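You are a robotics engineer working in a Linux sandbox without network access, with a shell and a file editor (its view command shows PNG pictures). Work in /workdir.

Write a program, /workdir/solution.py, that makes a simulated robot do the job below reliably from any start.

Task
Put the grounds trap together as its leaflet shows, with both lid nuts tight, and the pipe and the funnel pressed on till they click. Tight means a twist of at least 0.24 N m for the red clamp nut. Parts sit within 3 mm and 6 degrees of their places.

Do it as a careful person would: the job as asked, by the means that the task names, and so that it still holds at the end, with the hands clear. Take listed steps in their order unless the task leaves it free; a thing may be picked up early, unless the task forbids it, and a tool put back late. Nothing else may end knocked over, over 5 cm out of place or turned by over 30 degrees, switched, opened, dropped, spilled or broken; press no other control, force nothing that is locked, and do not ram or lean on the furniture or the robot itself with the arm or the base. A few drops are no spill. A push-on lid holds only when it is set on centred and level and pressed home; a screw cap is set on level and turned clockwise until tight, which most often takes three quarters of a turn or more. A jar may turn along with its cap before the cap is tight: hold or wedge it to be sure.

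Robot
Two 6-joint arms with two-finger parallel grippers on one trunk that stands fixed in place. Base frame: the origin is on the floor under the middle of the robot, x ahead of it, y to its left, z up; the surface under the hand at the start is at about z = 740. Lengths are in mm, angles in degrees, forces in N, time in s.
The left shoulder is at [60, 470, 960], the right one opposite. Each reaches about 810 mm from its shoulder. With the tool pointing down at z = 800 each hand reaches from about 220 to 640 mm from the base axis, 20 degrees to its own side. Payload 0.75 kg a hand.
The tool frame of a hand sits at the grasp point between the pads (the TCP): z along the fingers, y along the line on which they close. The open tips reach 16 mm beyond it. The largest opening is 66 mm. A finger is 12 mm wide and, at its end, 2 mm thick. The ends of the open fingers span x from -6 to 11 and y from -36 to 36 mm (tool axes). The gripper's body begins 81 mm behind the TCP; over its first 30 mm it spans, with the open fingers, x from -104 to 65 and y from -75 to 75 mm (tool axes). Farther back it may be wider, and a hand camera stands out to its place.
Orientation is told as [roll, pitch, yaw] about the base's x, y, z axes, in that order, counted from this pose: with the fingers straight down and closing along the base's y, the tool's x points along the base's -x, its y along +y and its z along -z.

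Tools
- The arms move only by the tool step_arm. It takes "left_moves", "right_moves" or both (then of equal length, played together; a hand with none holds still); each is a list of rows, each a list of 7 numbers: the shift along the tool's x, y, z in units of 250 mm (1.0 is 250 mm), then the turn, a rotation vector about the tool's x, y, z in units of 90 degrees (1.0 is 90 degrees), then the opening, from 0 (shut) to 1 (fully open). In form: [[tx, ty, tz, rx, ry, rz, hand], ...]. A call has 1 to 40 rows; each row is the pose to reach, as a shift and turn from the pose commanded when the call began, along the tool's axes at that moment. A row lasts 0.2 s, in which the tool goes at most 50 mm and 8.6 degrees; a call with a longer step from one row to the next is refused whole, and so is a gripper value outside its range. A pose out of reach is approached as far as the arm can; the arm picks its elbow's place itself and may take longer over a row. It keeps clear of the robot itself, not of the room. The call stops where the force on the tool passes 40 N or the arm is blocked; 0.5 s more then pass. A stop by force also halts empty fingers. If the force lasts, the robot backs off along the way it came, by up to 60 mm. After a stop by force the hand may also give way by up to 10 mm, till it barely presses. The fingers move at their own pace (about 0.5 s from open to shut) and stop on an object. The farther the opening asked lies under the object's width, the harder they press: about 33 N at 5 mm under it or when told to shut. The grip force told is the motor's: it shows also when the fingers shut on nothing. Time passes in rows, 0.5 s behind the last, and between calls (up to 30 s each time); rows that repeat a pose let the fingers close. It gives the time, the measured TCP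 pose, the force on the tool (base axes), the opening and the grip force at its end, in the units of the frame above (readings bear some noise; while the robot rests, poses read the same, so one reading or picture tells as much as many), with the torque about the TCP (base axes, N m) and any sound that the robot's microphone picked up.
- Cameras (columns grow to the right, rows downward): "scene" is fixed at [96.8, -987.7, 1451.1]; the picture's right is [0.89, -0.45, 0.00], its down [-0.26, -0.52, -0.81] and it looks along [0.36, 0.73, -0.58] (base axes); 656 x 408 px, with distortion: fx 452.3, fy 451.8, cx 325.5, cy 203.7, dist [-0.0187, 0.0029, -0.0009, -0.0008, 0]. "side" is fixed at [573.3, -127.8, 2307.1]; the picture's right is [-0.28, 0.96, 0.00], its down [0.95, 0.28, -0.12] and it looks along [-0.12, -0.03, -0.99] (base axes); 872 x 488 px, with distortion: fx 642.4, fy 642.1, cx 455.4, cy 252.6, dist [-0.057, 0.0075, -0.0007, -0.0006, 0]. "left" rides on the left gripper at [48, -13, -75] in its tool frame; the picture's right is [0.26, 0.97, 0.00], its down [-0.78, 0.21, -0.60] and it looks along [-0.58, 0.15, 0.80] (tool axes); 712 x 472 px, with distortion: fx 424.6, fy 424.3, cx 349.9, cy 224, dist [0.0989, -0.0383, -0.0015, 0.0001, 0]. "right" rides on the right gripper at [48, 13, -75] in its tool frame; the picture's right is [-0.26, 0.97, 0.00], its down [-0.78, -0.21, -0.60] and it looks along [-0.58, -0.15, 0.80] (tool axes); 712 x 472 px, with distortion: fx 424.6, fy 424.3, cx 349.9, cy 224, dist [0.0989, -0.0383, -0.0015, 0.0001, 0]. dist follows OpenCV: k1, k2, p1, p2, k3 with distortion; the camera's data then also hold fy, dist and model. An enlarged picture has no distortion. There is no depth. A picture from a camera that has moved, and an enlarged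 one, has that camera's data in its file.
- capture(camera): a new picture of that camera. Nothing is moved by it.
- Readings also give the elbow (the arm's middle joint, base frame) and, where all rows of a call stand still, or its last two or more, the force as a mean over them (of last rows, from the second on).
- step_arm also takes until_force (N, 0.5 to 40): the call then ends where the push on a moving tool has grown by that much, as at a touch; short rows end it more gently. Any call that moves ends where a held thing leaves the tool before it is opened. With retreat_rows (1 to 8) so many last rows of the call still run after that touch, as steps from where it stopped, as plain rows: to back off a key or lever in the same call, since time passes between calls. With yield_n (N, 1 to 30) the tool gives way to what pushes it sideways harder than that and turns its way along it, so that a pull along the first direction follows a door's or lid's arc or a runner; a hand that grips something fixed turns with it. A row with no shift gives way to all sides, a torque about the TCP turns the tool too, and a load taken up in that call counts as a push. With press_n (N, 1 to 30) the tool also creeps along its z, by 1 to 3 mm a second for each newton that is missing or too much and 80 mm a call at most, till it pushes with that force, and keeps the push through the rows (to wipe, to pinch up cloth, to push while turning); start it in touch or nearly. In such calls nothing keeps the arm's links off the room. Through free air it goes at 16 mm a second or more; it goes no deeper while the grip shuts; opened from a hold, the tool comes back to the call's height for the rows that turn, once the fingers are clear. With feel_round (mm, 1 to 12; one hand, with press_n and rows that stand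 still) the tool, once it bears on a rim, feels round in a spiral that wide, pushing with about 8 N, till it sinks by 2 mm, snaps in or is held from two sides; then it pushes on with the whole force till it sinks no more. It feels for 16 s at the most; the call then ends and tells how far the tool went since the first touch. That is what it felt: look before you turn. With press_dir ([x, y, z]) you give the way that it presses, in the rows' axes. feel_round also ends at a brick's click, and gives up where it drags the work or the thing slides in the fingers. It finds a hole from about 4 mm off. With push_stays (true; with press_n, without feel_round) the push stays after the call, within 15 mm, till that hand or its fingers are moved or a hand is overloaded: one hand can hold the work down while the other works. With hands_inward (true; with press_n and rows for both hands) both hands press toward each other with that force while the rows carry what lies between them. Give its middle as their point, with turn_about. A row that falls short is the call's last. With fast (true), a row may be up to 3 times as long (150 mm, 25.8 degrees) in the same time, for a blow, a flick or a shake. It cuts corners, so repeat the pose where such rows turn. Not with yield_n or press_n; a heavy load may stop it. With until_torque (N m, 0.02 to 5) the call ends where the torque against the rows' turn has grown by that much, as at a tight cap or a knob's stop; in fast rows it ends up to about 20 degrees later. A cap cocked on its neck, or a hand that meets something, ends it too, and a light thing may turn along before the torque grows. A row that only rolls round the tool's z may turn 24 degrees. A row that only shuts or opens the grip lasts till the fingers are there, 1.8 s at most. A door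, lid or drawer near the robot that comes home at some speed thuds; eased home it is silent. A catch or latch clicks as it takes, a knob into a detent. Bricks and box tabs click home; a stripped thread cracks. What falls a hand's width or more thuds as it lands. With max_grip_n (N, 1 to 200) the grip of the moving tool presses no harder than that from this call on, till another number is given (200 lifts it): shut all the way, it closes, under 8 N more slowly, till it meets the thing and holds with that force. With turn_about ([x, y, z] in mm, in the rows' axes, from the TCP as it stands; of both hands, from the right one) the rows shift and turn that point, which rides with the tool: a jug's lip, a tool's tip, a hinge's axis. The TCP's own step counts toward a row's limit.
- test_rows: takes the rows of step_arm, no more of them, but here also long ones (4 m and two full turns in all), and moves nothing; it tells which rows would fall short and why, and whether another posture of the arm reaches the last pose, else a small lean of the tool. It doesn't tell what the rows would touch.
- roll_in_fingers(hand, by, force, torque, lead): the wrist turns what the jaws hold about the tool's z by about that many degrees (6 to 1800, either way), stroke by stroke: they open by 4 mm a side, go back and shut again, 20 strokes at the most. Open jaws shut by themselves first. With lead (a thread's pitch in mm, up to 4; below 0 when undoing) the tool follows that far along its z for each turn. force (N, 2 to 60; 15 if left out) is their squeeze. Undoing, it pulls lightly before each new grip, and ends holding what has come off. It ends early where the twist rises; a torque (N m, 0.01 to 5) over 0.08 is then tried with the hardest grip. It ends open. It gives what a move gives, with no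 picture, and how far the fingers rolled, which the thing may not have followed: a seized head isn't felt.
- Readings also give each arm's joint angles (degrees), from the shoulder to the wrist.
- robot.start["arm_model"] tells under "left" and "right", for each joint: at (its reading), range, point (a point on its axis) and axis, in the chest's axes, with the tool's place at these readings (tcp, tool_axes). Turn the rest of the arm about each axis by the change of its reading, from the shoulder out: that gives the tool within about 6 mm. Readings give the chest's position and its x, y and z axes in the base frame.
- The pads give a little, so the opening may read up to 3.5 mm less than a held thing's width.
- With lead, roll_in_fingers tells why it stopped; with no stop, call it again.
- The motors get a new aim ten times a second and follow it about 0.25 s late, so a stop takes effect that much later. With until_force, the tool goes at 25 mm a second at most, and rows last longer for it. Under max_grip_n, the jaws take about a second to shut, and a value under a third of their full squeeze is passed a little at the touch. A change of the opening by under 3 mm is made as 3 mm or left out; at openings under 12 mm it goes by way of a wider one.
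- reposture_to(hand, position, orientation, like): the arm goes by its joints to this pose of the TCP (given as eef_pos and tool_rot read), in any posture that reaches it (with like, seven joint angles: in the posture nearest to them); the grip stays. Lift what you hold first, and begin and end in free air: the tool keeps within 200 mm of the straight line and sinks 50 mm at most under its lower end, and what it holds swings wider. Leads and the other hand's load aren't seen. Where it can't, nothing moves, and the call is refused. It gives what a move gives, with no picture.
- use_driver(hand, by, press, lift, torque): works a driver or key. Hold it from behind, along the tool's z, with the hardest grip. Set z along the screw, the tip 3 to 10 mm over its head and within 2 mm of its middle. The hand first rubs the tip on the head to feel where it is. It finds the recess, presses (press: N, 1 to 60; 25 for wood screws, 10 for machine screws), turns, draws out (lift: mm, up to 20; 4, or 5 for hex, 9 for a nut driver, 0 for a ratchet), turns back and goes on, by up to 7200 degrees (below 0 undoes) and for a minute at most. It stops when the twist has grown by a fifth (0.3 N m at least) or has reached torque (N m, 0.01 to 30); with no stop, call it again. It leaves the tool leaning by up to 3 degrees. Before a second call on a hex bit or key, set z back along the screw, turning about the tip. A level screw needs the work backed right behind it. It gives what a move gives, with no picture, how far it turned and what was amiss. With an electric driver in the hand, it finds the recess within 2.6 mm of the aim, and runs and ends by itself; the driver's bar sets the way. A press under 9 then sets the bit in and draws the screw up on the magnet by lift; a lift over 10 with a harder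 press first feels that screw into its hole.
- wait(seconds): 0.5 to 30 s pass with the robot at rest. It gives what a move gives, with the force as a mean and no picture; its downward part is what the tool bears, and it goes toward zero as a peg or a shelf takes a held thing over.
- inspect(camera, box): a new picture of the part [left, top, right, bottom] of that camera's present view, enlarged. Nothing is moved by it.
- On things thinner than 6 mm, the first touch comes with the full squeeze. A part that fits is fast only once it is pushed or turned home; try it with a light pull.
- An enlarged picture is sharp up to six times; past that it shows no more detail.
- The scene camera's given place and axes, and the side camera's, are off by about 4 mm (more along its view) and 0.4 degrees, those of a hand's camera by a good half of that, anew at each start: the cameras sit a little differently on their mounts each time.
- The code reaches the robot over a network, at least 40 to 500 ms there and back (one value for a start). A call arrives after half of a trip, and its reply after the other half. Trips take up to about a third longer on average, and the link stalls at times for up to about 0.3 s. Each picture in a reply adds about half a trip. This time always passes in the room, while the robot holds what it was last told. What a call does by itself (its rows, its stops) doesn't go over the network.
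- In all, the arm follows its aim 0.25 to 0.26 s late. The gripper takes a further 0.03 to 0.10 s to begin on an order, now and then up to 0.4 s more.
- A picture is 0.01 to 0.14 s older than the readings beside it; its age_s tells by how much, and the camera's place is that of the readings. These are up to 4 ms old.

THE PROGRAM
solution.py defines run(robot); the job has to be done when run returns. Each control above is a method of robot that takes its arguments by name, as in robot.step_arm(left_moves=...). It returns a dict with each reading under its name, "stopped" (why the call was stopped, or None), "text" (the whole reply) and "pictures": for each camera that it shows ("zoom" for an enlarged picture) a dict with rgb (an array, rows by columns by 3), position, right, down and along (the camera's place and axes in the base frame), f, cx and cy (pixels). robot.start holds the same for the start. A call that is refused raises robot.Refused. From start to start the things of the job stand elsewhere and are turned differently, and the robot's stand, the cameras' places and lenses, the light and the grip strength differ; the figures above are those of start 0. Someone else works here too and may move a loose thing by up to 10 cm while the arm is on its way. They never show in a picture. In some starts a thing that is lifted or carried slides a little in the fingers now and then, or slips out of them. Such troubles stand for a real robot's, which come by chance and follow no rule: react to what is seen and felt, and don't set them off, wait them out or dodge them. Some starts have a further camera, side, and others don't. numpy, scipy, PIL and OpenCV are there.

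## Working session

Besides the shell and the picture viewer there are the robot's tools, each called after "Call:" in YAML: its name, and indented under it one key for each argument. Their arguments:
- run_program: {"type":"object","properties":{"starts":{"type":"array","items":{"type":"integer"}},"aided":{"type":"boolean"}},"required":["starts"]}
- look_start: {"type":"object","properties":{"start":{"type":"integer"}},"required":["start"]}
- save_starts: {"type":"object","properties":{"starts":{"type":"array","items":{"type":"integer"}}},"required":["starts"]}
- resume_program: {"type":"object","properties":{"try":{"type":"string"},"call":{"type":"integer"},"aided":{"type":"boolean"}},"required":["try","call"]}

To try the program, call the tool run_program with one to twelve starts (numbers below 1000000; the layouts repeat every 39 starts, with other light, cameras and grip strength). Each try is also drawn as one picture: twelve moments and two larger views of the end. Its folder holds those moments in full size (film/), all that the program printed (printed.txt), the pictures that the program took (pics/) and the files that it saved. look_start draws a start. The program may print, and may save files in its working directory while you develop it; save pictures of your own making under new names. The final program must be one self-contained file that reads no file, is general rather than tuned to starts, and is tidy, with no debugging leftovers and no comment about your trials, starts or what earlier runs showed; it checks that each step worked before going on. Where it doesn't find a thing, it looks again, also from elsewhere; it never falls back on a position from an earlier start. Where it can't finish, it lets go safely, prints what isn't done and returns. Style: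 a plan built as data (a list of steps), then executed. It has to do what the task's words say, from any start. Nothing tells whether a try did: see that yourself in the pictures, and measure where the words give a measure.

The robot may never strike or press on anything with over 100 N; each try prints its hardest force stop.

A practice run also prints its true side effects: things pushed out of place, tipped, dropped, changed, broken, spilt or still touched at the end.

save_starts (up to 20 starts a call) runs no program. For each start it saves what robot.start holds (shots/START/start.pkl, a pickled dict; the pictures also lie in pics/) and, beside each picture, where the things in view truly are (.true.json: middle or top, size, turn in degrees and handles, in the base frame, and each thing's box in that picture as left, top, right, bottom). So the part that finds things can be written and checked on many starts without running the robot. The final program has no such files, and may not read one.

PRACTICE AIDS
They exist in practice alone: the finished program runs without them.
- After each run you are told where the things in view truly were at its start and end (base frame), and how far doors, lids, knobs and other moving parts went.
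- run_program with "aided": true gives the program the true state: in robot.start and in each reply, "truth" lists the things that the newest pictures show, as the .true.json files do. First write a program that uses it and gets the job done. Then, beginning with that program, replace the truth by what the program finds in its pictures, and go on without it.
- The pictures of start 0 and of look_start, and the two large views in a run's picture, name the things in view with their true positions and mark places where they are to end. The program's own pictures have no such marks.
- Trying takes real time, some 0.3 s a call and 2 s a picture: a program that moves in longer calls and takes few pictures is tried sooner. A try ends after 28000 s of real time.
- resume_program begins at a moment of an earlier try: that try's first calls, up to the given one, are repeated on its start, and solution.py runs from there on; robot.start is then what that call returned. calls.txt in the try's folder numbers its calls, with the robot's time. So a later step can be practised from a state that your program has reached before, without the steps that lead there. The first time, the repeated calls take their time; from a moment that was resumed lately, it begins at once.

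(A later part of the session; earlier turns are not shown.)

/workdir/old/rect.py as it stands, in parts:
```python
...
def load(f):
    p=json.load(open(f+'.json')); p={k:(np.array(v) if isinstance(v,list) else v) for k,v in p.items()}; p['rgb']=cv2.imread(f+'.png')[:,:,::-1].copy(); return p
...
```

```bash
cd /workdir && cat dev/hook.py dev/x_nut.py dev/mk.sh dev/fake.py dev/fakeall.sh dev/lg.py dev/lk.py; cat runs/032_start72/dbg.txt | cut -c1-330
```

```text
# ---------------- dev hooks (never part of the final program) ----------------
import pickle as _pk, time as _tm, os as _os, traceback as _tb
np.set_printoptions(precision=1, suppress=True, linewidth=220)


class Spy:
    def __init__(s, robot, calls=0):
        s._r, s.start, s.Refused, s.calls, s.log, s.truth, s.pics = robot, robot.start, robot.Refused, calls, [], {}, 0
        s.note(robot.start)

    def note(s, reply):
        seen = {}
        for t in reply.get('truth') or []:
            seen[t['name']] = seen.get(t['name'], 0) + 1
            s.truth[t['name'], seen[t['name']]] = t

    def __getattr__(s, name):
        if name.startswith('_'):

        def call(**kw):
            reply = getattr(s._r, name)(**kw)
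            s.calls += 1
            s.pics += name in ('capture', 'inspect')
            s.note(reply)
            s.log.append((s.calls, name, kw, {k: v for k, v in reply.items() if k != 'pictures'}))
            return reply
        return call

    def __getstate__(s):
        return {'calls': s.calls, 'truth': s.truth, 'pics': s.pics}

    def __setstate__(s, d):
        s.__dict__.update(d)


_learn, _fric = Friction.learn, []
def _learn_spy(self, loads, way, error):
    _fric.append((id(self), loads, way, error, self.offset(loads, way)))
    _learn(self, loads, way, error)
Friction.learn = _learn_spy

_observe, CELL = Beliefs.observe, [None]
def _overlay(view, bodies, screens):
    im = view.rgb[:, :, ::-1].copy()
    cs, _ = cv2.findContours(1 - view.free, cv2.RETR_LIST, cv2.CHAIN_APPROX_NONE)
    cv2.drawContours(im, cs, -1, (255, 0, 255), 1)
    for b in bodies:
        t = Trace(view, b, screens)
        if len(t.points):
            t.search(1.2)
            for p, n, q in zip(t.pixels, t.normals, t.odds(0.25)[1].max(1)):
                d = np.array([-n[1], n[0]]) * 2
                cv2.line(im, tuple(np.rint((p - d) * 16).astype(int)), tuple(np.rint((p + d) * 16).astype(int)), (0, 200, 0) if q > 0.3 else (0, 0, 255), 1, cv2.LINE_AA, 4)
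    return im


def _observe_spy(self, views, bodies, screens):
    cell = CELL[0]
    n = cell.robot.calls
    _os.makedirs('look', exist_ok=True)
    slim = []
    for v in views:
        c = object.__new__(View); c.__dict__.update({k: x for k, x in v.__dict__.items() if k not in ('tones', '_slopes')}); slim.append(c)
    _pk.dump((cell, slim, bodies, screens), open(f'look/{n:03d}.pkl', 'wb'))
    before = [b.locate()[0] for b in bodies]
    seen = {(v, b): Trace(v, b, screens).seen for v in views for b in bodies}
    t0 = _tm.process_time()
    m = _observe(self, views, bodies, screens)
    text = []
    for b, T in zip(bodies, before):
        g = gap(T, b.T)
        text.append('%s %s d%.1f/%.1f' % (b.name[:6], ','.join('%.2f(%d)' % (m.get((v, b), 0), seen[v, b]) for v in views), norm(g[0]), norm(g[1])))
    dbg('look %.1fs' % (_tm.process_time() - t0), ' | '.join(text))
    cv2.imwrite(f'look/{n:03d}.jpg', np.hstack([cv2.resize(_overlay(v, bodies, screens), (712, 472)) for v in views]), [1, 92])
    return m
Beliefs.observe = _observe_spy


def dbg(*a):
    with open('dbg.txt', 'a') as f:
        print('[%d]' % CELL[0].robot.calls, *a, file=f)


def checkpoint(cell, tag):
    _pk.dump(cell, open(f'cp_{cell.robot.calls:03d}.pkl', 'wb'))
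    dbg('== checkpoint', tag, 't=%.0f' % max(a.reply['time'] for a in cell.arms.values()), 'pics', cell.robot.pics)


def restore(robot, path):
    cell = _pk.load(open(path, 'rb'))
    old = cell.robot
    spy = Spy(robot, old.calls); spy.truth, spy.pics = old.truth, old.pics
    cell.robot = spy
    for a in cell.arms.values():
        a.robot = spy
    CELL[0] = cell
    for a in cell.arms.values():
        d = np.array(robot.start[a.name + '_eef_pos']) - a.reply[a.name + '_eef_pos'], robot.start[a.name + '_opening'] - a.opening
        dbg('restored', a.name, *d)
        assert norm(d[0]) < 8 and abs(d[1]) < 3, 'replay diverged'
        a.read(robot.start)
    return cell


def finish_log():
    _pk.dump((CELL[0].robot.log, _fric), open('log.pkl', 'wb'))


NAMES = {'grounds trap tank': 'tank', 'strainer basket': 'basket', 'trap lid': 'lid', 'white standpipe': 'standpipe', 'blue inlet funnel': 'funnel',
         'white baffle': 'white baffle', 'orange baffle': 'orange baffle', 'red clamp nut': 'nut'}


def tru(cell, part):
    """Truth of a part in the tank's true frame (aided runs only)."""
    tr = cell.robot.truth
    tank = next((t for t in tr.values() if t['name'] == 'grounds trap tank'), None)
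    out = []
    for t in tr.values():
        if tank and NAMES.get(t['name']) and part.name.endswith(NAMES[t['name']]):
            p = apply(inv(flat(*tank['centre'][:2], TABLE, tank['yaw'])), t['centre'])
            out.append('TRUE %s yaw %.1f tilt %.1f' % (p, wrap(t['yaw'] - tank['yaw']), t.get('tilt', -1)))
    return ' '.join(out)


def txt(arm):
    return [l[:200] for l in arm.reply['text'].split('\n') if not l.startswith(('left_', 'right_', 'chest', 'time', 'stops so', 'left joints', 'right joints'))]


_cell_init, _run = Cell.__init__, run
def _cell_spy(self, robot):
    CELL[0] = self
    _cell_init(self, robot)
Cell.__init__ = _cell_spy

_carry_out = carry_out
def carry_out(cell, *a):
    checkpoint(cell, 'step %s' % (a,))
    return _carry_out(cell, *a)


def guarded(f, *a):
    try:
        f(*a)
    except SystemExit:
        pass
    except BaseException:
        dbg(_tb.format_exc()); print(_tb.format_exc()[-600:])
    finally:
        c = CELL[0]
        dbg('END', 't=%.0f' % max(a.reply['time'] for a in c.arms.values()), 'pics', c.robot.pics, 'cpu %.0f' % _tm.process_time())
        finish_log()


def run(robot):
    guarded(_run, Spy(robot))

def info(tag, cell, arm, at, part):
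    dbg(tag, 't%.0f' % arm.reply['time'], np.r_[gap(at(0), arm.tool())], 'op', arm.opening, 'F', arm.force, 'M', arm.torque.round(2).tolist(), txt(arm), tru(cell, part))


def nut_x(cell, part):
    pair_nuts(cell, cell.tank.T)
    arm = holder_of(cell, part) or fetch(cell, part)
    at = approach(cell, arm)
    line_up(cell, arm, at, False)
    checkpoint(cell, 'nut lined up')
    h = lower(arm, at)
    info('lowered', cell, arm, at, part)
    arm.feel_round(10)
    info('felt', cell, arm, at, part)
    checkpoint(cell, 'nut felt')
    cell.robot.inspect(camera=arm.other.name, box=[200, 100, 500, 300])
    for k in range(8):
        arm.call(cell.robot.roll_in_fingers, hand=arm.name, by=120 if k < 2 else 720, force=15, torque=0.35, lead=1.25)
        info('rolled', cell, arm, at, part)
        cell.robot.inspect(camera=arm.other.name, box=[200, 100, 500, 300])
        if arm.reply['stopped']:
            break
    arm.held, arm.asked, arm.in_step = None, arm.opening, False
    arm.commanded = arm.links.forward(arm.q)
    expect_seated(cell, part)
    draw_back(arm)
    part.fitted = True


def find_few(cell):
    search(cell, [cell.parts[n] for n in ('lid', 'first nut', 'second nut', 'funnel')])


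PLAN[2:] = [('find', find_parts, None), ('lid', set_in, 'lid'), ('n1', nut_x, 'first nut'), ('n2', nut_x, 'second nut')]
#!/bin/bash
# usage: mk.sh            -> final solution.py
#        mk.sh extra.py.. -> dev build with hooks
cd /workdir
if [ $# -eq 0 ]; then cat src/*.py > solution.py; else cat dev/head.py src/*.py dev/hook.py "$@" > solution.py; fi
python3 -c "import ast;ast.parse(open('solution.py').read())"
# kinematic fake: planning only.  fake.py 0 1 2 ... (v = verbose)
import sys,traceback
exec(open('/workdir/dev/lib.py').read())
VERB='v' in sys.argv
LOG=[]
def dbg(*a):
    LOG.append(a)
    if VERB: print('   ',*a)
class R: pass
def world(s):
    r=R(); r.start=pickle.load(open(f'/workdir/shots/{s}/start.pkl','rb')); cell=Cell(r); th=things(s)
    for k,n in dict(tank='tank',white='white baffle',orange='orange baffle',basket='basket',lid='lid',pipe='standpipe',nut0='first nut',nut1='second nut',funnel='funnel').items():
        p,t=cell.parts[n],th[k]; x,y,z=t['centre']
        if k=='pipe' and t['tilt']>45: p.rest(flat(x,y,TABLE+19.5,t['yaw']+90)@pose(-35*X,rot(Y*90)),1,1)
        else: p.rest(flat(x,y,TABLE,t['yaw'])@p.stands[0],1,1)
    o,w=cell.parts['orange baffle'],cell.parts['white baffle']; ac=o.centre()-w.centre()
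    cell.set_bench(flat(*w.T[:2,3],TABLE,np.degrees(np.arctan2(-ac[0],ac[1]))))
    for a in cell.arms.values(): a.q=a.parked.astype(float).copy(); a.in_step=True; a.friction.terms*=0
    return cell
N=dict(rows=0,calls=0,pics=0,take=0,slide=0,worst=99,where='')
def follow(self,path,free=True,forces=None,**o):
    N['calls']+=1+len(path)//40; N['rows']+=len(path)+3*free
    if free:
        c=min(CELL.arm_clearance(self,q) for q in path[::2])
        if c<N['worst']: N['worst']=c; N['where']=traceback.extract_stack()[-3].name
    self.q=np.array(path[-1]); return None
def grip(self,op):
    N['calls']+=1; self.asked=self.opening=float(op)
    if op==0:
        t=self.tool()[:3,3]; p=min(CELL.known(),key=lambda p:min(norm((p.T@g)[:3,3]-t) for g in p.grips) if len(p.grips) else 20); self.opening=p.width-1
def feel(self,goal,step,force):
    self.follow(self.path_to(goal,step),free=False); return False
def look(self,cams,parts,around=None):
    N['pics']+=len(cams); self.known(); return set(parts)
Arm.follow,Arm.grip,Arm.feel,Cell.look=follow,grip,feel,look
Arm.resync=Arm.ease=lambda s:None
Arm.push=lambda s,*a:True
def lower(arm,at):
    arm.follow(arm.path_to(at(0),5),free=False); return 0
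_take,_slide=take,slide
def take(cell,part,onward):
    N['take']+=1; return _take(cell,part,onward)
def slide(*a):
    N['slide']+=1; return _slide(*a)
WAY=[]
_clear=clear_way
def clear_way(cell,way):
    WAY[:]=list(way); return _clear(cell,way)
def screw_on(cell,part):
    arm,at=seat_part(cell,part,3); release(arm); expect_seated(cell,part); draw_back(arm); part.fitted=True
def plot(cell,tag):
    im=np.full((640,1500,3),255,np.uint8); f=lambda p:np.rint(np.c_[(800-p[:,1]),(760-p[:,0])]).astype(np.int32)
    for b in cell.fixtures: cv2.polylines(im,[f(apply(b.T,corners_of(b.low,b.high)[[0,2,6,4]]))],True,(128,128,128),2)
    cv2.polylines(im,[f(apply(cell.bench,corners_of((*BENCH[0],0),(*BENCH[1],0))[[0,2,6,4]]))],True,(0,128,128),2)
    for p in cell.known():
        for u in f(apply(p.T,p.points)): cv2.circle(im,tuple(u),3,(0,0,200) if 'nut' in p.name else (200,0,0) if p.name=='funnel' else (0,0,0),-1)
    for T in WAY[::3]+WAY[-1:]: cv2.polylines(im,[f(apply(T,corners_of((-140,-85,0),(140,85,0))[[0,2,6,4]]))],True,(0,180,0),2)
    cv2.putText(im,tag,(10,50),0,1.8,(0,0,255),3); return cv2.resize(im,None,fx=.3,fy=.3,interpolation=cv2.INTER_AREA)
if _name=='__main__':
  ims=[]
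  for s in [int(a) for a in sys.argv[1:] if a.isdigit()]:
    CELL=cell=world(s); N.update(rows=0,calls=0,pics=0,take=0,slide=0,worst=99); t0=time.process_time(); LOG.clear(); res='ok'; ims.append(plot(cell,str(s)))
    try:
        for row in PLAN[3:]:
            if VERB: print(row[0],'%.0fs'%(time.process_time()-t0))
            globals()[row[1].__name__](cell,*[cell.parts[row[2]]] if row[2] else [])
            if row[1].__name__=='bring_tank': ims.append(plot(cell,str(s))); tk=N['take']
    except Trouble as e:
        res='FAIL %s: %s'%(row[0],e)
        if VERB: traceback.print_exc()
        if len(ims)%2: ims.append(plot(cell,str(s))); tk=-1
    print(s,res,'rows %d'%N['rows'],'calls %d pics %d takes %d (clear %d) slides %d arms %.0f %s cpu %.0f'%(N['calls'],N['pics'],N['take'],tk,N['slide'],N['worst'],N['where'],time.process_time()-t0),cell.tank.T[:2,3].round(),round(yaw_of(cell.tank.T)),'maxcost %.0f'%max([float(l[-1].split()[1]) for l in LOG if l[0]=='grasp']+[0]),flush=True)
  cv2.imwrite(f'/workdir/v/plan{s}.png',ims[-1])
#!/bin/bash
cd /workdir; export OMP_NUM_THREADS=1 OPENBLAS_NUM_THREADS=1
L=${@:-$(seq 0 38)}
echo $L | xargs -n1 -P2 python3 dev/fake.py 2>&1 | sort -n
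import sys,glob,pickle,numpy as np
np.set_printoptions(precision=1,suppress=True,linewidth=200)
log,_=pickle.load(open(glob.glob(f'/workdir/runs/{sys.argv[1]}*/log.pkl')[0],'rb')); a,b=int(sys.argv[2]),int(sys.argv[3])
for n,name,kw,r in log:
    if a<=n<=b:
        h='left' if 'left_moves' in kw or kw.get('hand')=='left' else 'right'
        if 'left_eef_pos' not in r: print(n,name,kw); continue
        rows=kw.get(h+'_moves',[]); o={k:v for k,v in kw.items() if 'moves' not in k and k not in('like','hand','position','orientation')}
        print(n,name[:7],h[0],len(rows),o or '','t',r['time'],r[h+'_eef_pos'],r[h+'_tool_rot'],'F',r[h+'_force'],'op',r[h+'_opening'],r[h+'_grasp_force'],[l[:150] for l in r['text'].split('\n') if not l.startswith(('left_','right_','chest','time','stops so','left joints','right joints'))] or '')
import sys,glob,cv2,numpy as np
# lk.py RUN n1 n2 ... : sheet of look overlays
run=sys.argv[1]; ims=[]
for n in sys.argv[2:]:
    im=cv2.imread(glob.glob(f'/workdir/runs/{run}*/look/{int(n):03d}.jpg')[0])
    for k in range(im.shape[1]//712):
        c=im[:,712*k:712*k+712].copy(); cv2.putText(c,n,(5,20),0,0.7,(0,255,255),2); ims.append(c)
cols=2 if len(ims)>1 else 1
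if len(ims)>4: cols=3; ims=[cv2.resize(i,(534,354),interpolation=cv2.INTER_AREA) for i in ims]
while len(ims)%cols: ims.append(ims[0]*0)
cv2.imwrite('/workdir/v/a.png',np.vstack([np.hstack(ims[i:i+cols]) for i in range(0,len(ims),cols)]))
[0] == checkpoint step (<function find_tank at 0x7f9997ce77e0>, None) t=0 pics 0
[6]   try tank [450.  84.] 84 match 0.00 seen 2881
[6]   try tank [444.  66.] 88 match 0.00 seen 2804
[6]   try tank [378.  84.] -2 match 0.00 seen 3266
[6]   try tank [438.  78.] -90 match 0.00 seen 2866
[8]   try tank [384. 348.] 179 match 0.00 seen 2590
[8]   try tank [366. 360.] -10 match 0.00 seen 2488
[8]   try tank [348. 342.] -174 match 0.00 seen 2663
[8]   try tank [348. 288.] -86 match 0.00 seen 1738
[11]   try tank [ 444. -372.] 11 match 0.00 seen 2456
[11]   try tank [ 378. -384.] 11 match 0.00 seen 2580
[11]   try tank [ 432. -378.] -170 match 0.00 seen 2337
[11]   try tank [ 384. -366.] 171 match 0.00 seen 2781
[14]   try tank [318. 228.] -94 match 0.00 seen 3089
[14]   try tank [282. 240.] 80 match 0.00 seen 2762
[14]   try tank [372. 162.] -6 match 0.00 seen 2546
[14]   try tank [276. 228.] 80 match 0.00 seen 2624
[17]   try tank [438. -72.] -97 match 0.72 seen 2132
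[17]   try tank [432. -84.] 84 match 0.59 seen 2021
[17]   try tank [276. -72.] 91 match 0.00 seen 2488
[17]   try tank [ 282. -126.] -83 match 0.00 seen 2524
[17]   try tank [426.7 -82.2] -97 match 0.71 seen 2132
[17]   try tank [426.7 -82.2] 83 match 0.58 seen 2016
[17] == checkpoint step (<function calibrate at 0x7f9997ce7880>, None) t=66 pics 5
[21] look 0.4s tank 0.67(3107) d0.3/0.0
[24] look 0.4s tank 0.62(2523) d3.4/0.4
[28] look 0.2s tank 0.67(3175) d2.3/0.2
[33] look 0.3s tank 0.69(3059) d1.9/0.0
[35] look 0.3s tank 0.65(2290) d0.5/0.1
[38] look 0.2s tank 0.70(2668) d0.5/0.1
[38] == checkpoint step (<function find_parts at 0x7f9997ce7920>, None) t=120 pics 11
[41]   try lid [552. 216.] -5 match 0.00 seen 1543
[41]   try lid [438.  60.] 84 match 0.00 seen 956
[41]   try lid [534. 216.] -9 match 0.00 seen 1616
[41]   try lid [432. 270.] -86 match 0.00 seen 1165
[41]   try basket [494.8 257.9] 90 match 0.00 seen 1642
[41]   try basket [506.8 299.9] 113 match 0.73 seen 1127
[41]   try basket [470.8 239.9] 0 match 0.00 seen 1318
[41]   try basket [458.8 269.9] 166 match 0.00 seen 1209
[42]   try basket [504.6 309.4] 103 match 0.81 seen 1103
[42]   try orange baffle [466.8 205. ] 86 match 0.72 seen 475
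[42]   try orange baffle [466.8 229. ] 112 match 0.00 seen 487
[42]   try orange baffle [496.8 223. ] 121 match 0.00 seen 368
[42]   try orange baffle [412.8 229. ] 172 match 0.00 seen 435
[43]   try orange baffle [467.5 198.5] 90 match 0.79 seen 468
[44]   try white baffle [466.8 142.5] 90 match 0.84 seen 489
[44]   try white baffle [467.3 254.4] 90 match 0.00 seen 532
[44]   try first nut [251.5 -67.2] 0 match 0.63 seen 149
[45]   try first nut [251.9 -68.3] 0 match 0.54 seen 141
[45]   try standpipe [481. 178.] 180 match 0.46 seen 115
[45]   try standpipe [435. 240.] 0 match 0.46 seen 110
[45]   try standpipe [436.2 274.9] 15 match 0.00 seen 157
[45]   try standpipe [534.9 345.8] -75 match 0.00 seen 72
[48]   try standpipe [461.3 176.9] 178 match 0.00 seen 218
[51]   try lid [378. 324.] -2 match 0.00 seen 1676
[51]   try lid [324. 318.] 179 match 0.00 seen 1718
[51]   try lid [300. 324.] 176 match 0.00 seen 1526
[51]   try lid [516. 264.] -89 match 0.00 seen 837
[51]   try funnel [286.2 327.6] 0 match 0.73 seen 466
[52]   try funnel [285.4 325.6] 0 match 0.84 seen 446
[52]   try standpipe [489. 386.] 180 match 0.00 seen 316
[52]   try standpipe [443.7 270.5] 30 match 0.46 seen 205
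[52]   try standpipe [499.8 325.1] -165 match 0.00 seen 146
[52]   try standpipe [210. 341.] 90 match 0.41 seen 415
[54]   try standpipe [438.9 271.4] 12 match 0.51 seen 217
[57]   try lid [ 390. -390.] 7 match 0.88 seen 1260
[57]   try lid [ 366. -222.] 11 match 0.00 seen 1557
[57]   try lid [ 480. -462.] 176 match 0.00 seen 2085
[57]   try lid [ 372. -384.] 176 match 0.65 seen 1356
[57]   try lid [ 391.  -391.2] 7 match 0.89 seen 1260
[57]   try lid [ 391.  -391.2] -173 match 0.64 seen 1356
[57]   try second nut [ 283.4 -232. ] 0 match 0.77 seen 217
[58]   try second nut [ 280.6 -229.9] 0 match 0.60 seen 209
[58] == checkpoint step (<function set_in at 0x7f9997ce7e20>, 'lid') t=169 pics 22
[60] look 0.3s lid 0.81(762) d1.2/0.2
[63] grasp lid right 0 0 miss [-0.1 -0.3 -0.6 -0.1  0.  -0. ] open 13.7 cost 4.1
[64] == checkpoint holding lid t=187 pics 23
[71] look 0.8s tank 0.00(0),0.52(1181) d0.7/0.1 | lid 0.70(153),0.45(926) d1.4/0.4
[71] lined up change 1.1 miss [0.2 0.5 1.7] [-0.3  0.5 -0. ] doubt [0.44, 0.26, 0.42, 0.11, 0.14, 0.12]
[73] look 0.2s tank 0.00(0),0.52(1154) d0.1/0.0 | lid 0.75(164),0.45(937) d0.3/0.1
[73] lined up change 0.3 miss [0.2 0.6 1.8] [-0.3  0.5 -0. ] doubt [0.38, 0.2, 0.36, 0.09, 0.11, 0.09]
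[75] aimed [ 1.2  0.4  0.3 -0.3  0.9 -0. ]
[76] lowered lid [ 1.4  0.8 14.4 -0.3  1.   0.1] F [0.4 1.  2. ] TRUE [ -1.2   1.9 164. ] yaw 0.0 tilt 1.0
[83] look 0.5s tank 0.00(0),0.51(1150) d0.4/0.0 | lid 0.73(174),0.44(1052) d0.8/0.2
[83] lined up change 0.4 miss [ 1.1 -0.8 -2.9] [-0.3  0.5  0.3] doubt [0.38, 0.25, 0.36, 0.1, 0.12, 0.11]
[86] look 0.3s tank 0.00(0),0.59(1133) d0.2/0.0 | lid 0.74(161),0.46(1061) d0.3/0.1
[86] lined up change 0.2 miss [ 1.3 -0.1 -3.4] [-0.1  0.2 -0.1] doubt [0.34, 0.2, 0.32, 0.08, 0.1, 0.09]
[92] aimed [ 0.6 -0.3  0.1 -0.3  0.1  0.2]
[93] lowered lid [ 0.4  0.1  7.6 -0.1 -0.1  0.3] F [-2.  -2.6 -3.2] TRUE [ -0.2   2.  156. ] yaw 0.0 tilt 3.0
[100] look 0.5s tank 0.00(0),0.53(1141) d0.1/0.0 | lid 0.58(161),0.42(938) d2.2/4.8
[100] lined up change 15.4 miss [-1.5  1.8  1.2] [-4.8  0.2 -0.4] doubt [0.38, 0.24, 0.35, 0.1, 0.12, 0.11]
[103] look 0.2s tank 0.00(0),0.64(1141) d0.0/0.0 | lid 0.70(149),0.48(965) d0.2/0.1
[103] lined up change 0.3 miss [ 1.7 -0.6 -1.9] [-0.2  0.2 -0. ] doubt [0.37, 0.22, 0.33, 0.08, 0.11, 0.09]
[106] aimed [ 1.   0.   0.2 -0.1  0.5 -0.1]
[107] lowered lid [ 0.9 -0.8 15.2 -0.2  0.5 -0.2] F [-3.1 -3.1 -3.8] TRUE [  0.7   2.1 164. ] yaw 0.0 tilt 1.0
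[114] look 0.5s tank 0.00(0),0.60(1210) d0.1/0.0 | lid 0.71(149),0.48(1045) d0.8/0.5
[114] lined up change 1.7 miss [ 1.8 -0.8  1.1] [0.3 0.5 0.1] doubt [0.38, 0.25, 0.35, 0.09, 0.12, 0.1]
[116] look 0.2s tank 0.00(0),0.61(1211) d0.1/0.0 | lid 0.76(149),0.47(1039) d0.2/0.1
[116] lined up change 0.1 miss [ 1.7 -0.7  1.4] [0.4 0.6 0.1] doubt [0.33, 0.19, 0.3, 0.08, 0.1, 0.08]
[121] aimed [ 0.6  0.5  0.2 -0.3  0.4  0.2]
[122] lowered lid [ 1.4  1.2 15.6 -0.1  0.2  0.3] F [-2.4 -2.6  0. ] TRUE [ -1.4   2.9 164. ] yaw 0.0 tilt 0.0
[129] look 0.5s tank 0.00(0),0.60(1171) d0.0/0.0 | lid 0.77(149),0.47(955) d0.5/0.2
[129] lined up change 0.7 miss [ 1.  -0.1  4.2] [0.2 0.2 0.1] doubt [0.36, 0.24, 0.33, 0.1, 0.11, 0.1]
[132] look 0.3s tank 0.00(0),0.58(1156) d0.0/0.0 | lid 0.79(149),0.46(952) d0.1/0.0
[132] lined up change 0.1 miss [0.8 0.1 2.1] [0.2 0.1 0.1] doubt [0.33, 0.19, 0.3, 0.08, 0.1, 0.08]
[136] aimed [ 0.7 -0.   0.2 -0.2  0.6 -0.1]
[137] lowered lid [ 1.2 -1.4 17.1 -0.6  0.7 -0.1] F [-5.  -4.4 -3.5] TRUE [  0.6   3.1 165. ] yaw 0.0 tilt 2.0
[140] TROUBLE the lid does not go into its place
[140] == checkpoint holding lid t=300 pics 43
[142] TROUBLE the left arm was stopped: it did not follow
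[143] == checkpoint holding lid t=307 pics 43
[149] look 0.4s tank 0.00(0),0.64(1244) d0.0/0.0 | lid 0.67(149),0.46(916) d0.5/0.7
[149] lined up change 1.4 miss [2.  1.3 5.4] [0.4 0.8 0.2] doubt [0.37, 0.24, 0.34, 0.1, 0.12, 0.11]
[152] look 0.2s tank 0.00(0),0.54(1169) d0.1/0.0 | lid 0.80(161),0.53(1153) d0.2/0.1
[152] lined up change 0.2 miss [ 0.5 -0.2 -1.8] [-0.1  0.4 -0.2] doubt [0.34, 0.2, 0.31, 0.08, 0.08, 0.08]
[156] aimed [ 0.2  0.4  0.1 -0.1  0.2  0.1]
[157] lowered lid [-0.2  0.5 -0.3  0.2  0.   0.1] F [-1.4 -1.2  1.9] TRUE [ -1.2   1.9 148. ] yaw 0.0 tilt 0.0
[164] look 0.8s tank 0.66(783),0.00(37) d0.0/0.0 | lid 0.56(1338),0.79(765) d0.5/0.2
[164] confirm lid [-0.5 -0.  -0.1] [ 0.   0.1 -0. ] TRUE [ -0.1   1.  148. ] yaw 0.0 tilt 0.0
[164] == checkpoint step (<function nut_x at 0x7f9997ce8f40>, 'first nut') t=339 pics 49
[167] look 0.3s first  0.61(195) d1.0/0.0
[171] grasp first nut left 0 14 miss [-0.1  1.1 -1.2  0.3  0.1  0. ] open 32.4 cost 12.5
[177] look 0.9s tank 0.43(152),0.00(16) d0.8/0.2 | lid 0.00(204),0.66(369) d1.1/0.2 | first  0.74(98),0.56(82) d1.9/2.6
[177] lined up change 1.4 miss [-0.3  1.1  2.7] [-2.5 -0.  -0.1] doubt [0.31, 0.42, 0.42, 0.97, 0.6, 0.64]
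[180] look 0.3s tank 0.64(137),0.00(0) d0.1/0.0 | lid 0.00(124),0.47(337) d0.1/0.0 | first  0.61(103),0.58(97) d0.2/0.2
[180] lined up change 0.2 miss [-0.3 -1.4 -3.9] [0.3 0.3 0.2] doubt [0.26, 0.34, 0.37, 0.73, 0.55, 0.64]
[181] == checkpoint nut lined up t=374 pics 54
[183] aimed [ 0.1 -0.3  0.1  0.7  0.6 -0.3]
[184] lowered t381 [ 1.2 -2.   8.8 -0.3 -0.4 -0. ] op 32.4 F [ 2.9 -3.4  6.9] M [0.11, 0.11, -0.02] ["stopped in row 11 (left hand): the force on the tool changed by as much as was asked; the commanded pose now lies on the row's line, as far along as the tool got"] TRUE [-152.6    3.4  154. ] yaw 51.0 tilt 3.0 TRUE [ 165.7 -126.
[185] felt t390 [-1.8  1.4  5.  -1.8 -1.3  0.1] op 32.0 F [-4.9  2.9 -1.1] M [-0.18, -0.23, 0.0] ['the left tool went since the first touch: [-3.2, 3.4, -4.0]', 'stopped in row 2 (left hand): it sank and bears again, or is held from two sides; the commanded pose is now the measured one'] TRUE [-156.3    1.   150. ] yaw 48.0 tilt
[185] == checkpoint nut felt t=390 pics 54
[187] rolled t412 [  0.1   1.2   9.6  -0.3   1.1 -67.6] op 0.0 F [-2.1  3.5 -0.1] M [-0.05, -0.07, 0.0] ['fingers rolled: 100.0', 'strokes: 2', 'stopped: the grip shut on nothing'] TRUE [-127.    -7.5  143. ] yaw 167.0 tilt 0.0 TRUE [ 165.7 -126.8    8. ] yaw 42.0 tilt 0.0
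[190] == checkpoint step (<function nut_x at 0x7f9997ce8f40>, 'second nut') t=416 pics 56
[193] look 0.3s second 0.65(191) d0.2/0.0
[196] grasp second nut right 0 12 miss [-0.2  1.  -1.5  0.1 -0.2  0.1] open 32.4 cost 10.0
[203] look 0.8s tank 0.75(296),0.00(33) d0.2/0.1 | lid 0.41(403),0.79(140) d0.2/0.1 | second 0.69(95),0.70(82) d2.5/1.1
[203] lined up change 1.9 miss [0.6 1.8 1.5] [ 1.2 -0.6 -0.1] doubt [0.25, 0.35, 0.31, 0.96, 0.58, 0.64]
[206] look 0.4s tank 0.71(286),0.00(27) d0.1/0.0 | lid 0.46(313),0.80(143) d0.1/0.0 | second 0.64(105),0.69(94) d0.1/0.6
[206] lined up change 0.1 miss [ 0.4 -0.3 -0.1] [ 0.7 -0.2 -0.1] doubt [0.21, 0.26, 0.24, 0.71, 0.53, 0.63]
[206] == checkpoint nut lined up t=447 pics 61
[207] aimed [0.1 0.4 0.  0.1 0.1 0.2]
[208] lowered t452 [-0.4  0.3  7.4 -0.2  0.5  0.2] op 32.4 F [-0.9 -1.3 -2.7] M [0.16, -0.3, -0.02] ["stopped in row 9 (right hand): the force on the tool changed by as much as was asked; the commanded pose now lies on the row's line, as far along as the tool got"] TRUE [-127.    -7.5  143. ] yaw 167.0 tilt 0.0 TRUE [156.2   0. 
[209] felt t470 [ 0.1 -0.9  6.6 -0.1  1.6  1.1] op 32.0 F [ 1.7  1.7 13.5] M [0.1, -0.04, -0.01] ['the right tool went since the first touch: [0.0, -1.2, -0.4]'] TRUE [-127.    -7.5  143. ] yaw 167.0 tilt 0.0 TRUE [156.2   0.  151. ] yaw -50.0 tilt 0.0
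[209] == checkpoint nut felt t=470 pics 61
[211] rolled t478 [  -0.3   -0.5    1.6   -3.4   -2.  -118.9] op 50.3 F [-0.5  0.7  0.9] M [0.06, 0.01, 0.03] ['fingers rolled: 120.0', 'strokes: 2'] TRUE [-127.    -7.5  143. ] yaw 167.0 tilt 0.0 TRUE [156.2   0.  150. ] yaw -167.0 tilt 0.0
[213] rolled t494 [  -0.2    0.6    3.1   -5.6   -5.9 -177.9] op 49.1 F [-1.5 -1.7 -0.7] M [-0.06, 0.02, 0.02] ['fingers rolled: 120.0', 'strokes: 2'] TRUE [-127.    -7.5  143. ] yaw 167.0 tilt 0.0 TRUE [156.2   0.  150. ] yaw 76.0 tilt 0.0
[215] rolled t548 [   0.8   -0.8    4.3   -6.    -5.8 -175.9] op 49.5 F [1.2 0.2 0.9] M [-0.04, 0.03, 0.01] ['fingers rolled: 720.0', 'strokes: 5'] TRUE [-127.    -7.5  143. ] yaw 167.0 tilt 0.0 TRUE [156.2   0.  147. ] yaw 78.0 tilt 0.0
[217] rolled t600 [   0.3    1.3    3.7   -6.    -5.2 -173.3] op 50.3 F [-1.5 -1.   0.5] M [-0.03, -0.02, 0.02] ['fingers rolled: 720.0', 'strokes: 5'] TRUE [-127.    -7.5  143. ] yaw 167.0 tilt 0.0 TRUE [156.2   0.  145. ] yaw 80.0 tilt 0.0
[219] rolled t658 [   1.4   -0.7    2.5   -5.2   -2.5 -125.3] op 50.3 F [-1.9 -0.4  0.1] M [0.03, -0.05, 0.06] ['fingers rolled: 513.0', 'strokes: 6', 'stopped: the twist at the wrist rose to the torque asked for'] TRUE [-127.    -7.5  143. ] yaw 167.0 tilt 0.0 TRUE [155.3  -1.1 143. ] yaw -83.0 tilt 0.0
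[222] END t=662 pics 67 cpu 93
```

```bash
cd /workdir && python3 dev/lg.py 032 138 143 | cut -c1-260; python3 dev/lg.py 032 183 188| cut -c1-260;  python3 dev/lg.py 032 207 220| cut -c1-260; python3 - <<'E'
import pickle,numpy as np
log,_=pickle.load(open('/workdir/runs/032_start72/log.pkl','rb'))
for n,name,kw,r in log:
    if n in (141,142,143,184,185,187): print(n,r['left_joint angles'])
    if n in (208,209,211,213,215,217,219): print(n,r['right_joint angles'])
    if n==142: print(np.round(kw['left_moves'],2))
s=pickle.load(open('/workdir/shots/0/start.pkl','rb')); print(s['arm_model']['left']['range'])
E
grep -l "slipped" runs/*/dbg.txt runs/*/printed.txt; cat runs/032_start72/printed.txt; ls runs/032_start72 | head -30
```

```text
138 step_ar r 1  t 297.8 [431.1, -78.1, 926.4] [-0.4, 5.3, -95.8] F [-2.5, -1.8, -3.9] op 13.7 32.2 
139 step_ar r 5  t 299.5 [432.0, -77.9, 945.8] [-0.5, 5.1, -95.6] F [0.1, 0.1, -5.0] op 13.7 32.1 
140 repostu r 0  t 300.3 [432.4, -77.4, 946.1] [-0.3, 5.3, -95.6] F [2.3, 2.2, -2.7] op 13.7 32.1 
141 step_ar l 17 {'fast': True} t 304.6 [361.2, 494.5, 1183.6] [23.6, 3.4, -24.7] F [2.4, -0.2, 1.4] op 65.9 0.2 
142 step_ar l 7 {'fast': True} t 306.6 [240.8, 527.3, 1198.6] [1.2, -10.1, 20.1] F [-0.5, -0.5, 0.7] op 65.9 0.0 
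143 repostu l 0  t 307.4 [240.7, 527.4, 1198.5] [1.3, -10.1, 20.2] F [0.9, 0.1, 1.5] op 65.9 0.0 
183 step_ar l 4  t 377.0 [453.5, 70.6, 916.6] [2.1, 4.2, -96.3] F [-2.6, 3.8, -1.8] op 32.4 32.5 
184 step_ar l 15 {'until_force': 8} t 380.8 [453.9, 69.8, 902.8] [2.3, 4.1, -96.2] F [2.9, -3.4, 6.9] op 32.4 31.7 ["stopped in row 11 (left hand): the force on the tool changed by as much as was asked; the commanded pose now lies on the row's line, as far alo
185 step_ar l 2 {'press_n': 10, 'feel_round': 4, 'press_dir': [-0.04256387363229611, -0.005398121679367322, 0.9990791645028678]} t 390.1 [450.7, 73.4, 898.9] [3.3, 2.7, -96.2] F [-4.9, 2.9, -1.1] op 32.0 32.0 ['the left tool went since the first touch: [-3.2, 
186 inspect {'camera': 'right', 'box': [200, 100, 500, 300]}
187 roll_in l 0 {'by': 120, 'force': 15, 'torque': 0.35, 'lead': 1.25} t 412.1 [451.9, 73.0, 903.3] [-1.3, 4.2, -164.0] F [-2.1, 3.5, -0.1] op 0.0 23.3 ['fingers rolled: 100.0', 'strokes: 2', 'stopped: the grip shut on nothing']
188 inspect {'camera': 'right', 'box': [200, 100, 500, 300]}
207 step_ar r 4  t 449.7 [411.3, -233.0, 911.3] [-0.8, -0.6, 84.2] F [2.0, 0.2, -0.3] op 32.4 32.3 
208 step_ar r 17 {'until_force': 8} t 452.3 [410.2, -233.4, 902.2] [0.2, 0.3, 84.2] F [-0.9, -1.3, -2.7] op 32.4 31.8 ["stopped in row 9 (right hand): the force on the tool changed by as much as was asked; the commanded pose now lies on the row's line, as far 
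209 step_ar r 2 {'press_n': 10, 'feel_round': 4, 'press_dir': [-0.030056622870005392, -0.014123113890932877, 0.9994484164156118]} t 470.0 [410.7, -234.7, 901.4] [1.3, 0.3, 85.2] F [1.7, 1.7, 13.5] op 32.0 32.1 ['the right tool went since the first touch: [0.0,
210 inspect {'camera': 'left', 'box': [200, 100, 500, 300]}
211 roll_in r 0 {'by': 120, 'force': 15, 'torque': 0.35, 'lead': 1.25} t 477.7 [409.5, -232.2, 895.9] [-1.3, 1.1, -35.1] F [-0.5, 0.7, 0.9] op 50.3 0.0 ['fingers rolled: 120.0', 'strokes: 2']
212 inspect {'camera': 'left', 'box': [200, 100, 500, 300]}
213 roll_in r 0 {'by': 120, 'force': 15, 'torque': 0.35, 'lead': 1.25} t 494.4 [410.7, -230.7, 897.2] [-2.1, -1.4, -94.2] F [-1.5, -1.7, -0.7] op 49.1 0.0 ['fingers rolled: 120.0', 'strokes: 2']
214 inspect {'camera': 'left', 'box': [200, 100, 500, 300]}
215 roll_in r 0 {'by': 720, 'force': 15, 'torque': 0.35, 'lead': 1.25} t 547.5 [411.7, -232.0, 898.3] [-2.5, -1.4, -92.2] F [1.2, 0.2, 0.9] op 49.5 0.1 ['fingers rolled: 720.0', 'strokes: 5']
216 inspect {'camera': 'left', 'box': [200, 100, 500, 300]}
217 roll_in r 0 {'by': 720, 'force': 15, 'torque': 0.35, 'lead': 1.25} t 600.0 [411.2, -230.0, 897.7] [-2.6, -1.0, -89.6] F [-1.5, -1.0, 0.5] op 50.3 0.1 ['fingers rolled: 720.0', 'strokes: 5']
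218 inspect {'camera': 'left', 'box': [200, 100, 500, 300]}
219 roll_in r 0 {'by': 720, 'force': 15, 'torque': 0.35, 'lead': 1.25} t 658.1 [411.3, -232.4, 896.6] [-2.7, 1.3, -41.6] F [-1.9, -0.4, 0.1] op 50.3 0.0 ['fingers rolled: 513.0', 'strokes: 6', 'stopped: the twist at the wrist rose to the torque asked for']
220 inspect {'camera': 'left', 'box': [200, 100, 500, 300]}
141 [10.8, -11.2, 0.0, 81.6, -24.6, 105.4, -22.2]
142 [-15.4, -31.5, 0.0, 91.9, -2.2, 109.7, 3.9]
[[ 0.17  0.02 -0.    0.07 -0.01 -0.17  1.  ]
 [ 0.33 -0.   -0.02  0.13 -0.01 -0.33  1.  ]
 [ 0.43 -0.03 -0.05  0.18 -0.02 -0.45  1.  ]
 [ 0.47 -0.06 -0.06  0.2  -0.03 -0.51  1.  ]
 [ 0.47 -0.06 -0.06  0.2  -0.03 -0.51  1.  ]
 [ 0.47 -0.06 -0.06  0.2  -0.03 -0.51  1.  ]
 [ 0.46 -0.05 -0.05  0.2  -0.03 -0.51  1.  ]]
143 [-15.4, -31.5, 0.0, 91.9, -2.2, 109.7, 3.9]
184 [47.1, 48.7, 0.0, 43.4, -4.6, 88.8, -49.1]
185 [46.9, 45.5, 0.0, 50.2, -4.2, 83.6, -49.0]
187 [46.9, 45.6, 0.0, 49.1, -4.4, 84.5, -116.7]
208 [34.1, 18.3, 0.0, 96.2, -0.1, 65.9, -50.1]
209 [33.6, 18.9, 0.0, 95.5, 0.6, 66.9, -51.8]
211 [34.0, 19.6, 0.0, 95.5, 0.6, 66.5, 68.7]
213 [34.2, 20.4, 0.0, 94.0, 0.3, 68.2, 128.3]
215 [33.9, 20.4, 0.0, 93.7, 0.4, 68.7, 125.9]
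217 [34.1, 20.5, 0.0, 93.6, 0.7, 68.6, 123.4]
219 [33.9, 20.6, 0.0, 93.8, 0.6, 68.6, 75.1]
[[-175.0, 175.0], [-104.0, 70.0], [0.0, 0.0], [2.0, 178.0], [-175.0, 175.0], [-105.0, 126.0], [-175.0, 175.0]]
the lid does not go into its place
the left arm was stopped: it did not follow
calls.txt
cp_000.pkl
cp_017.pkl
cp_038.pkl
cp_058.pkl
cp_064.pkl
cp_140.pkl
cp_143.pkl
cp_164.pkl
cp_181.pkl
cp_185.pkl
cp_190.pkl
cp_206.pkl
cp_209.pkl
dbg.txt
film
film.png
log.pkl
look
pics
printed.txt
solution.py
```

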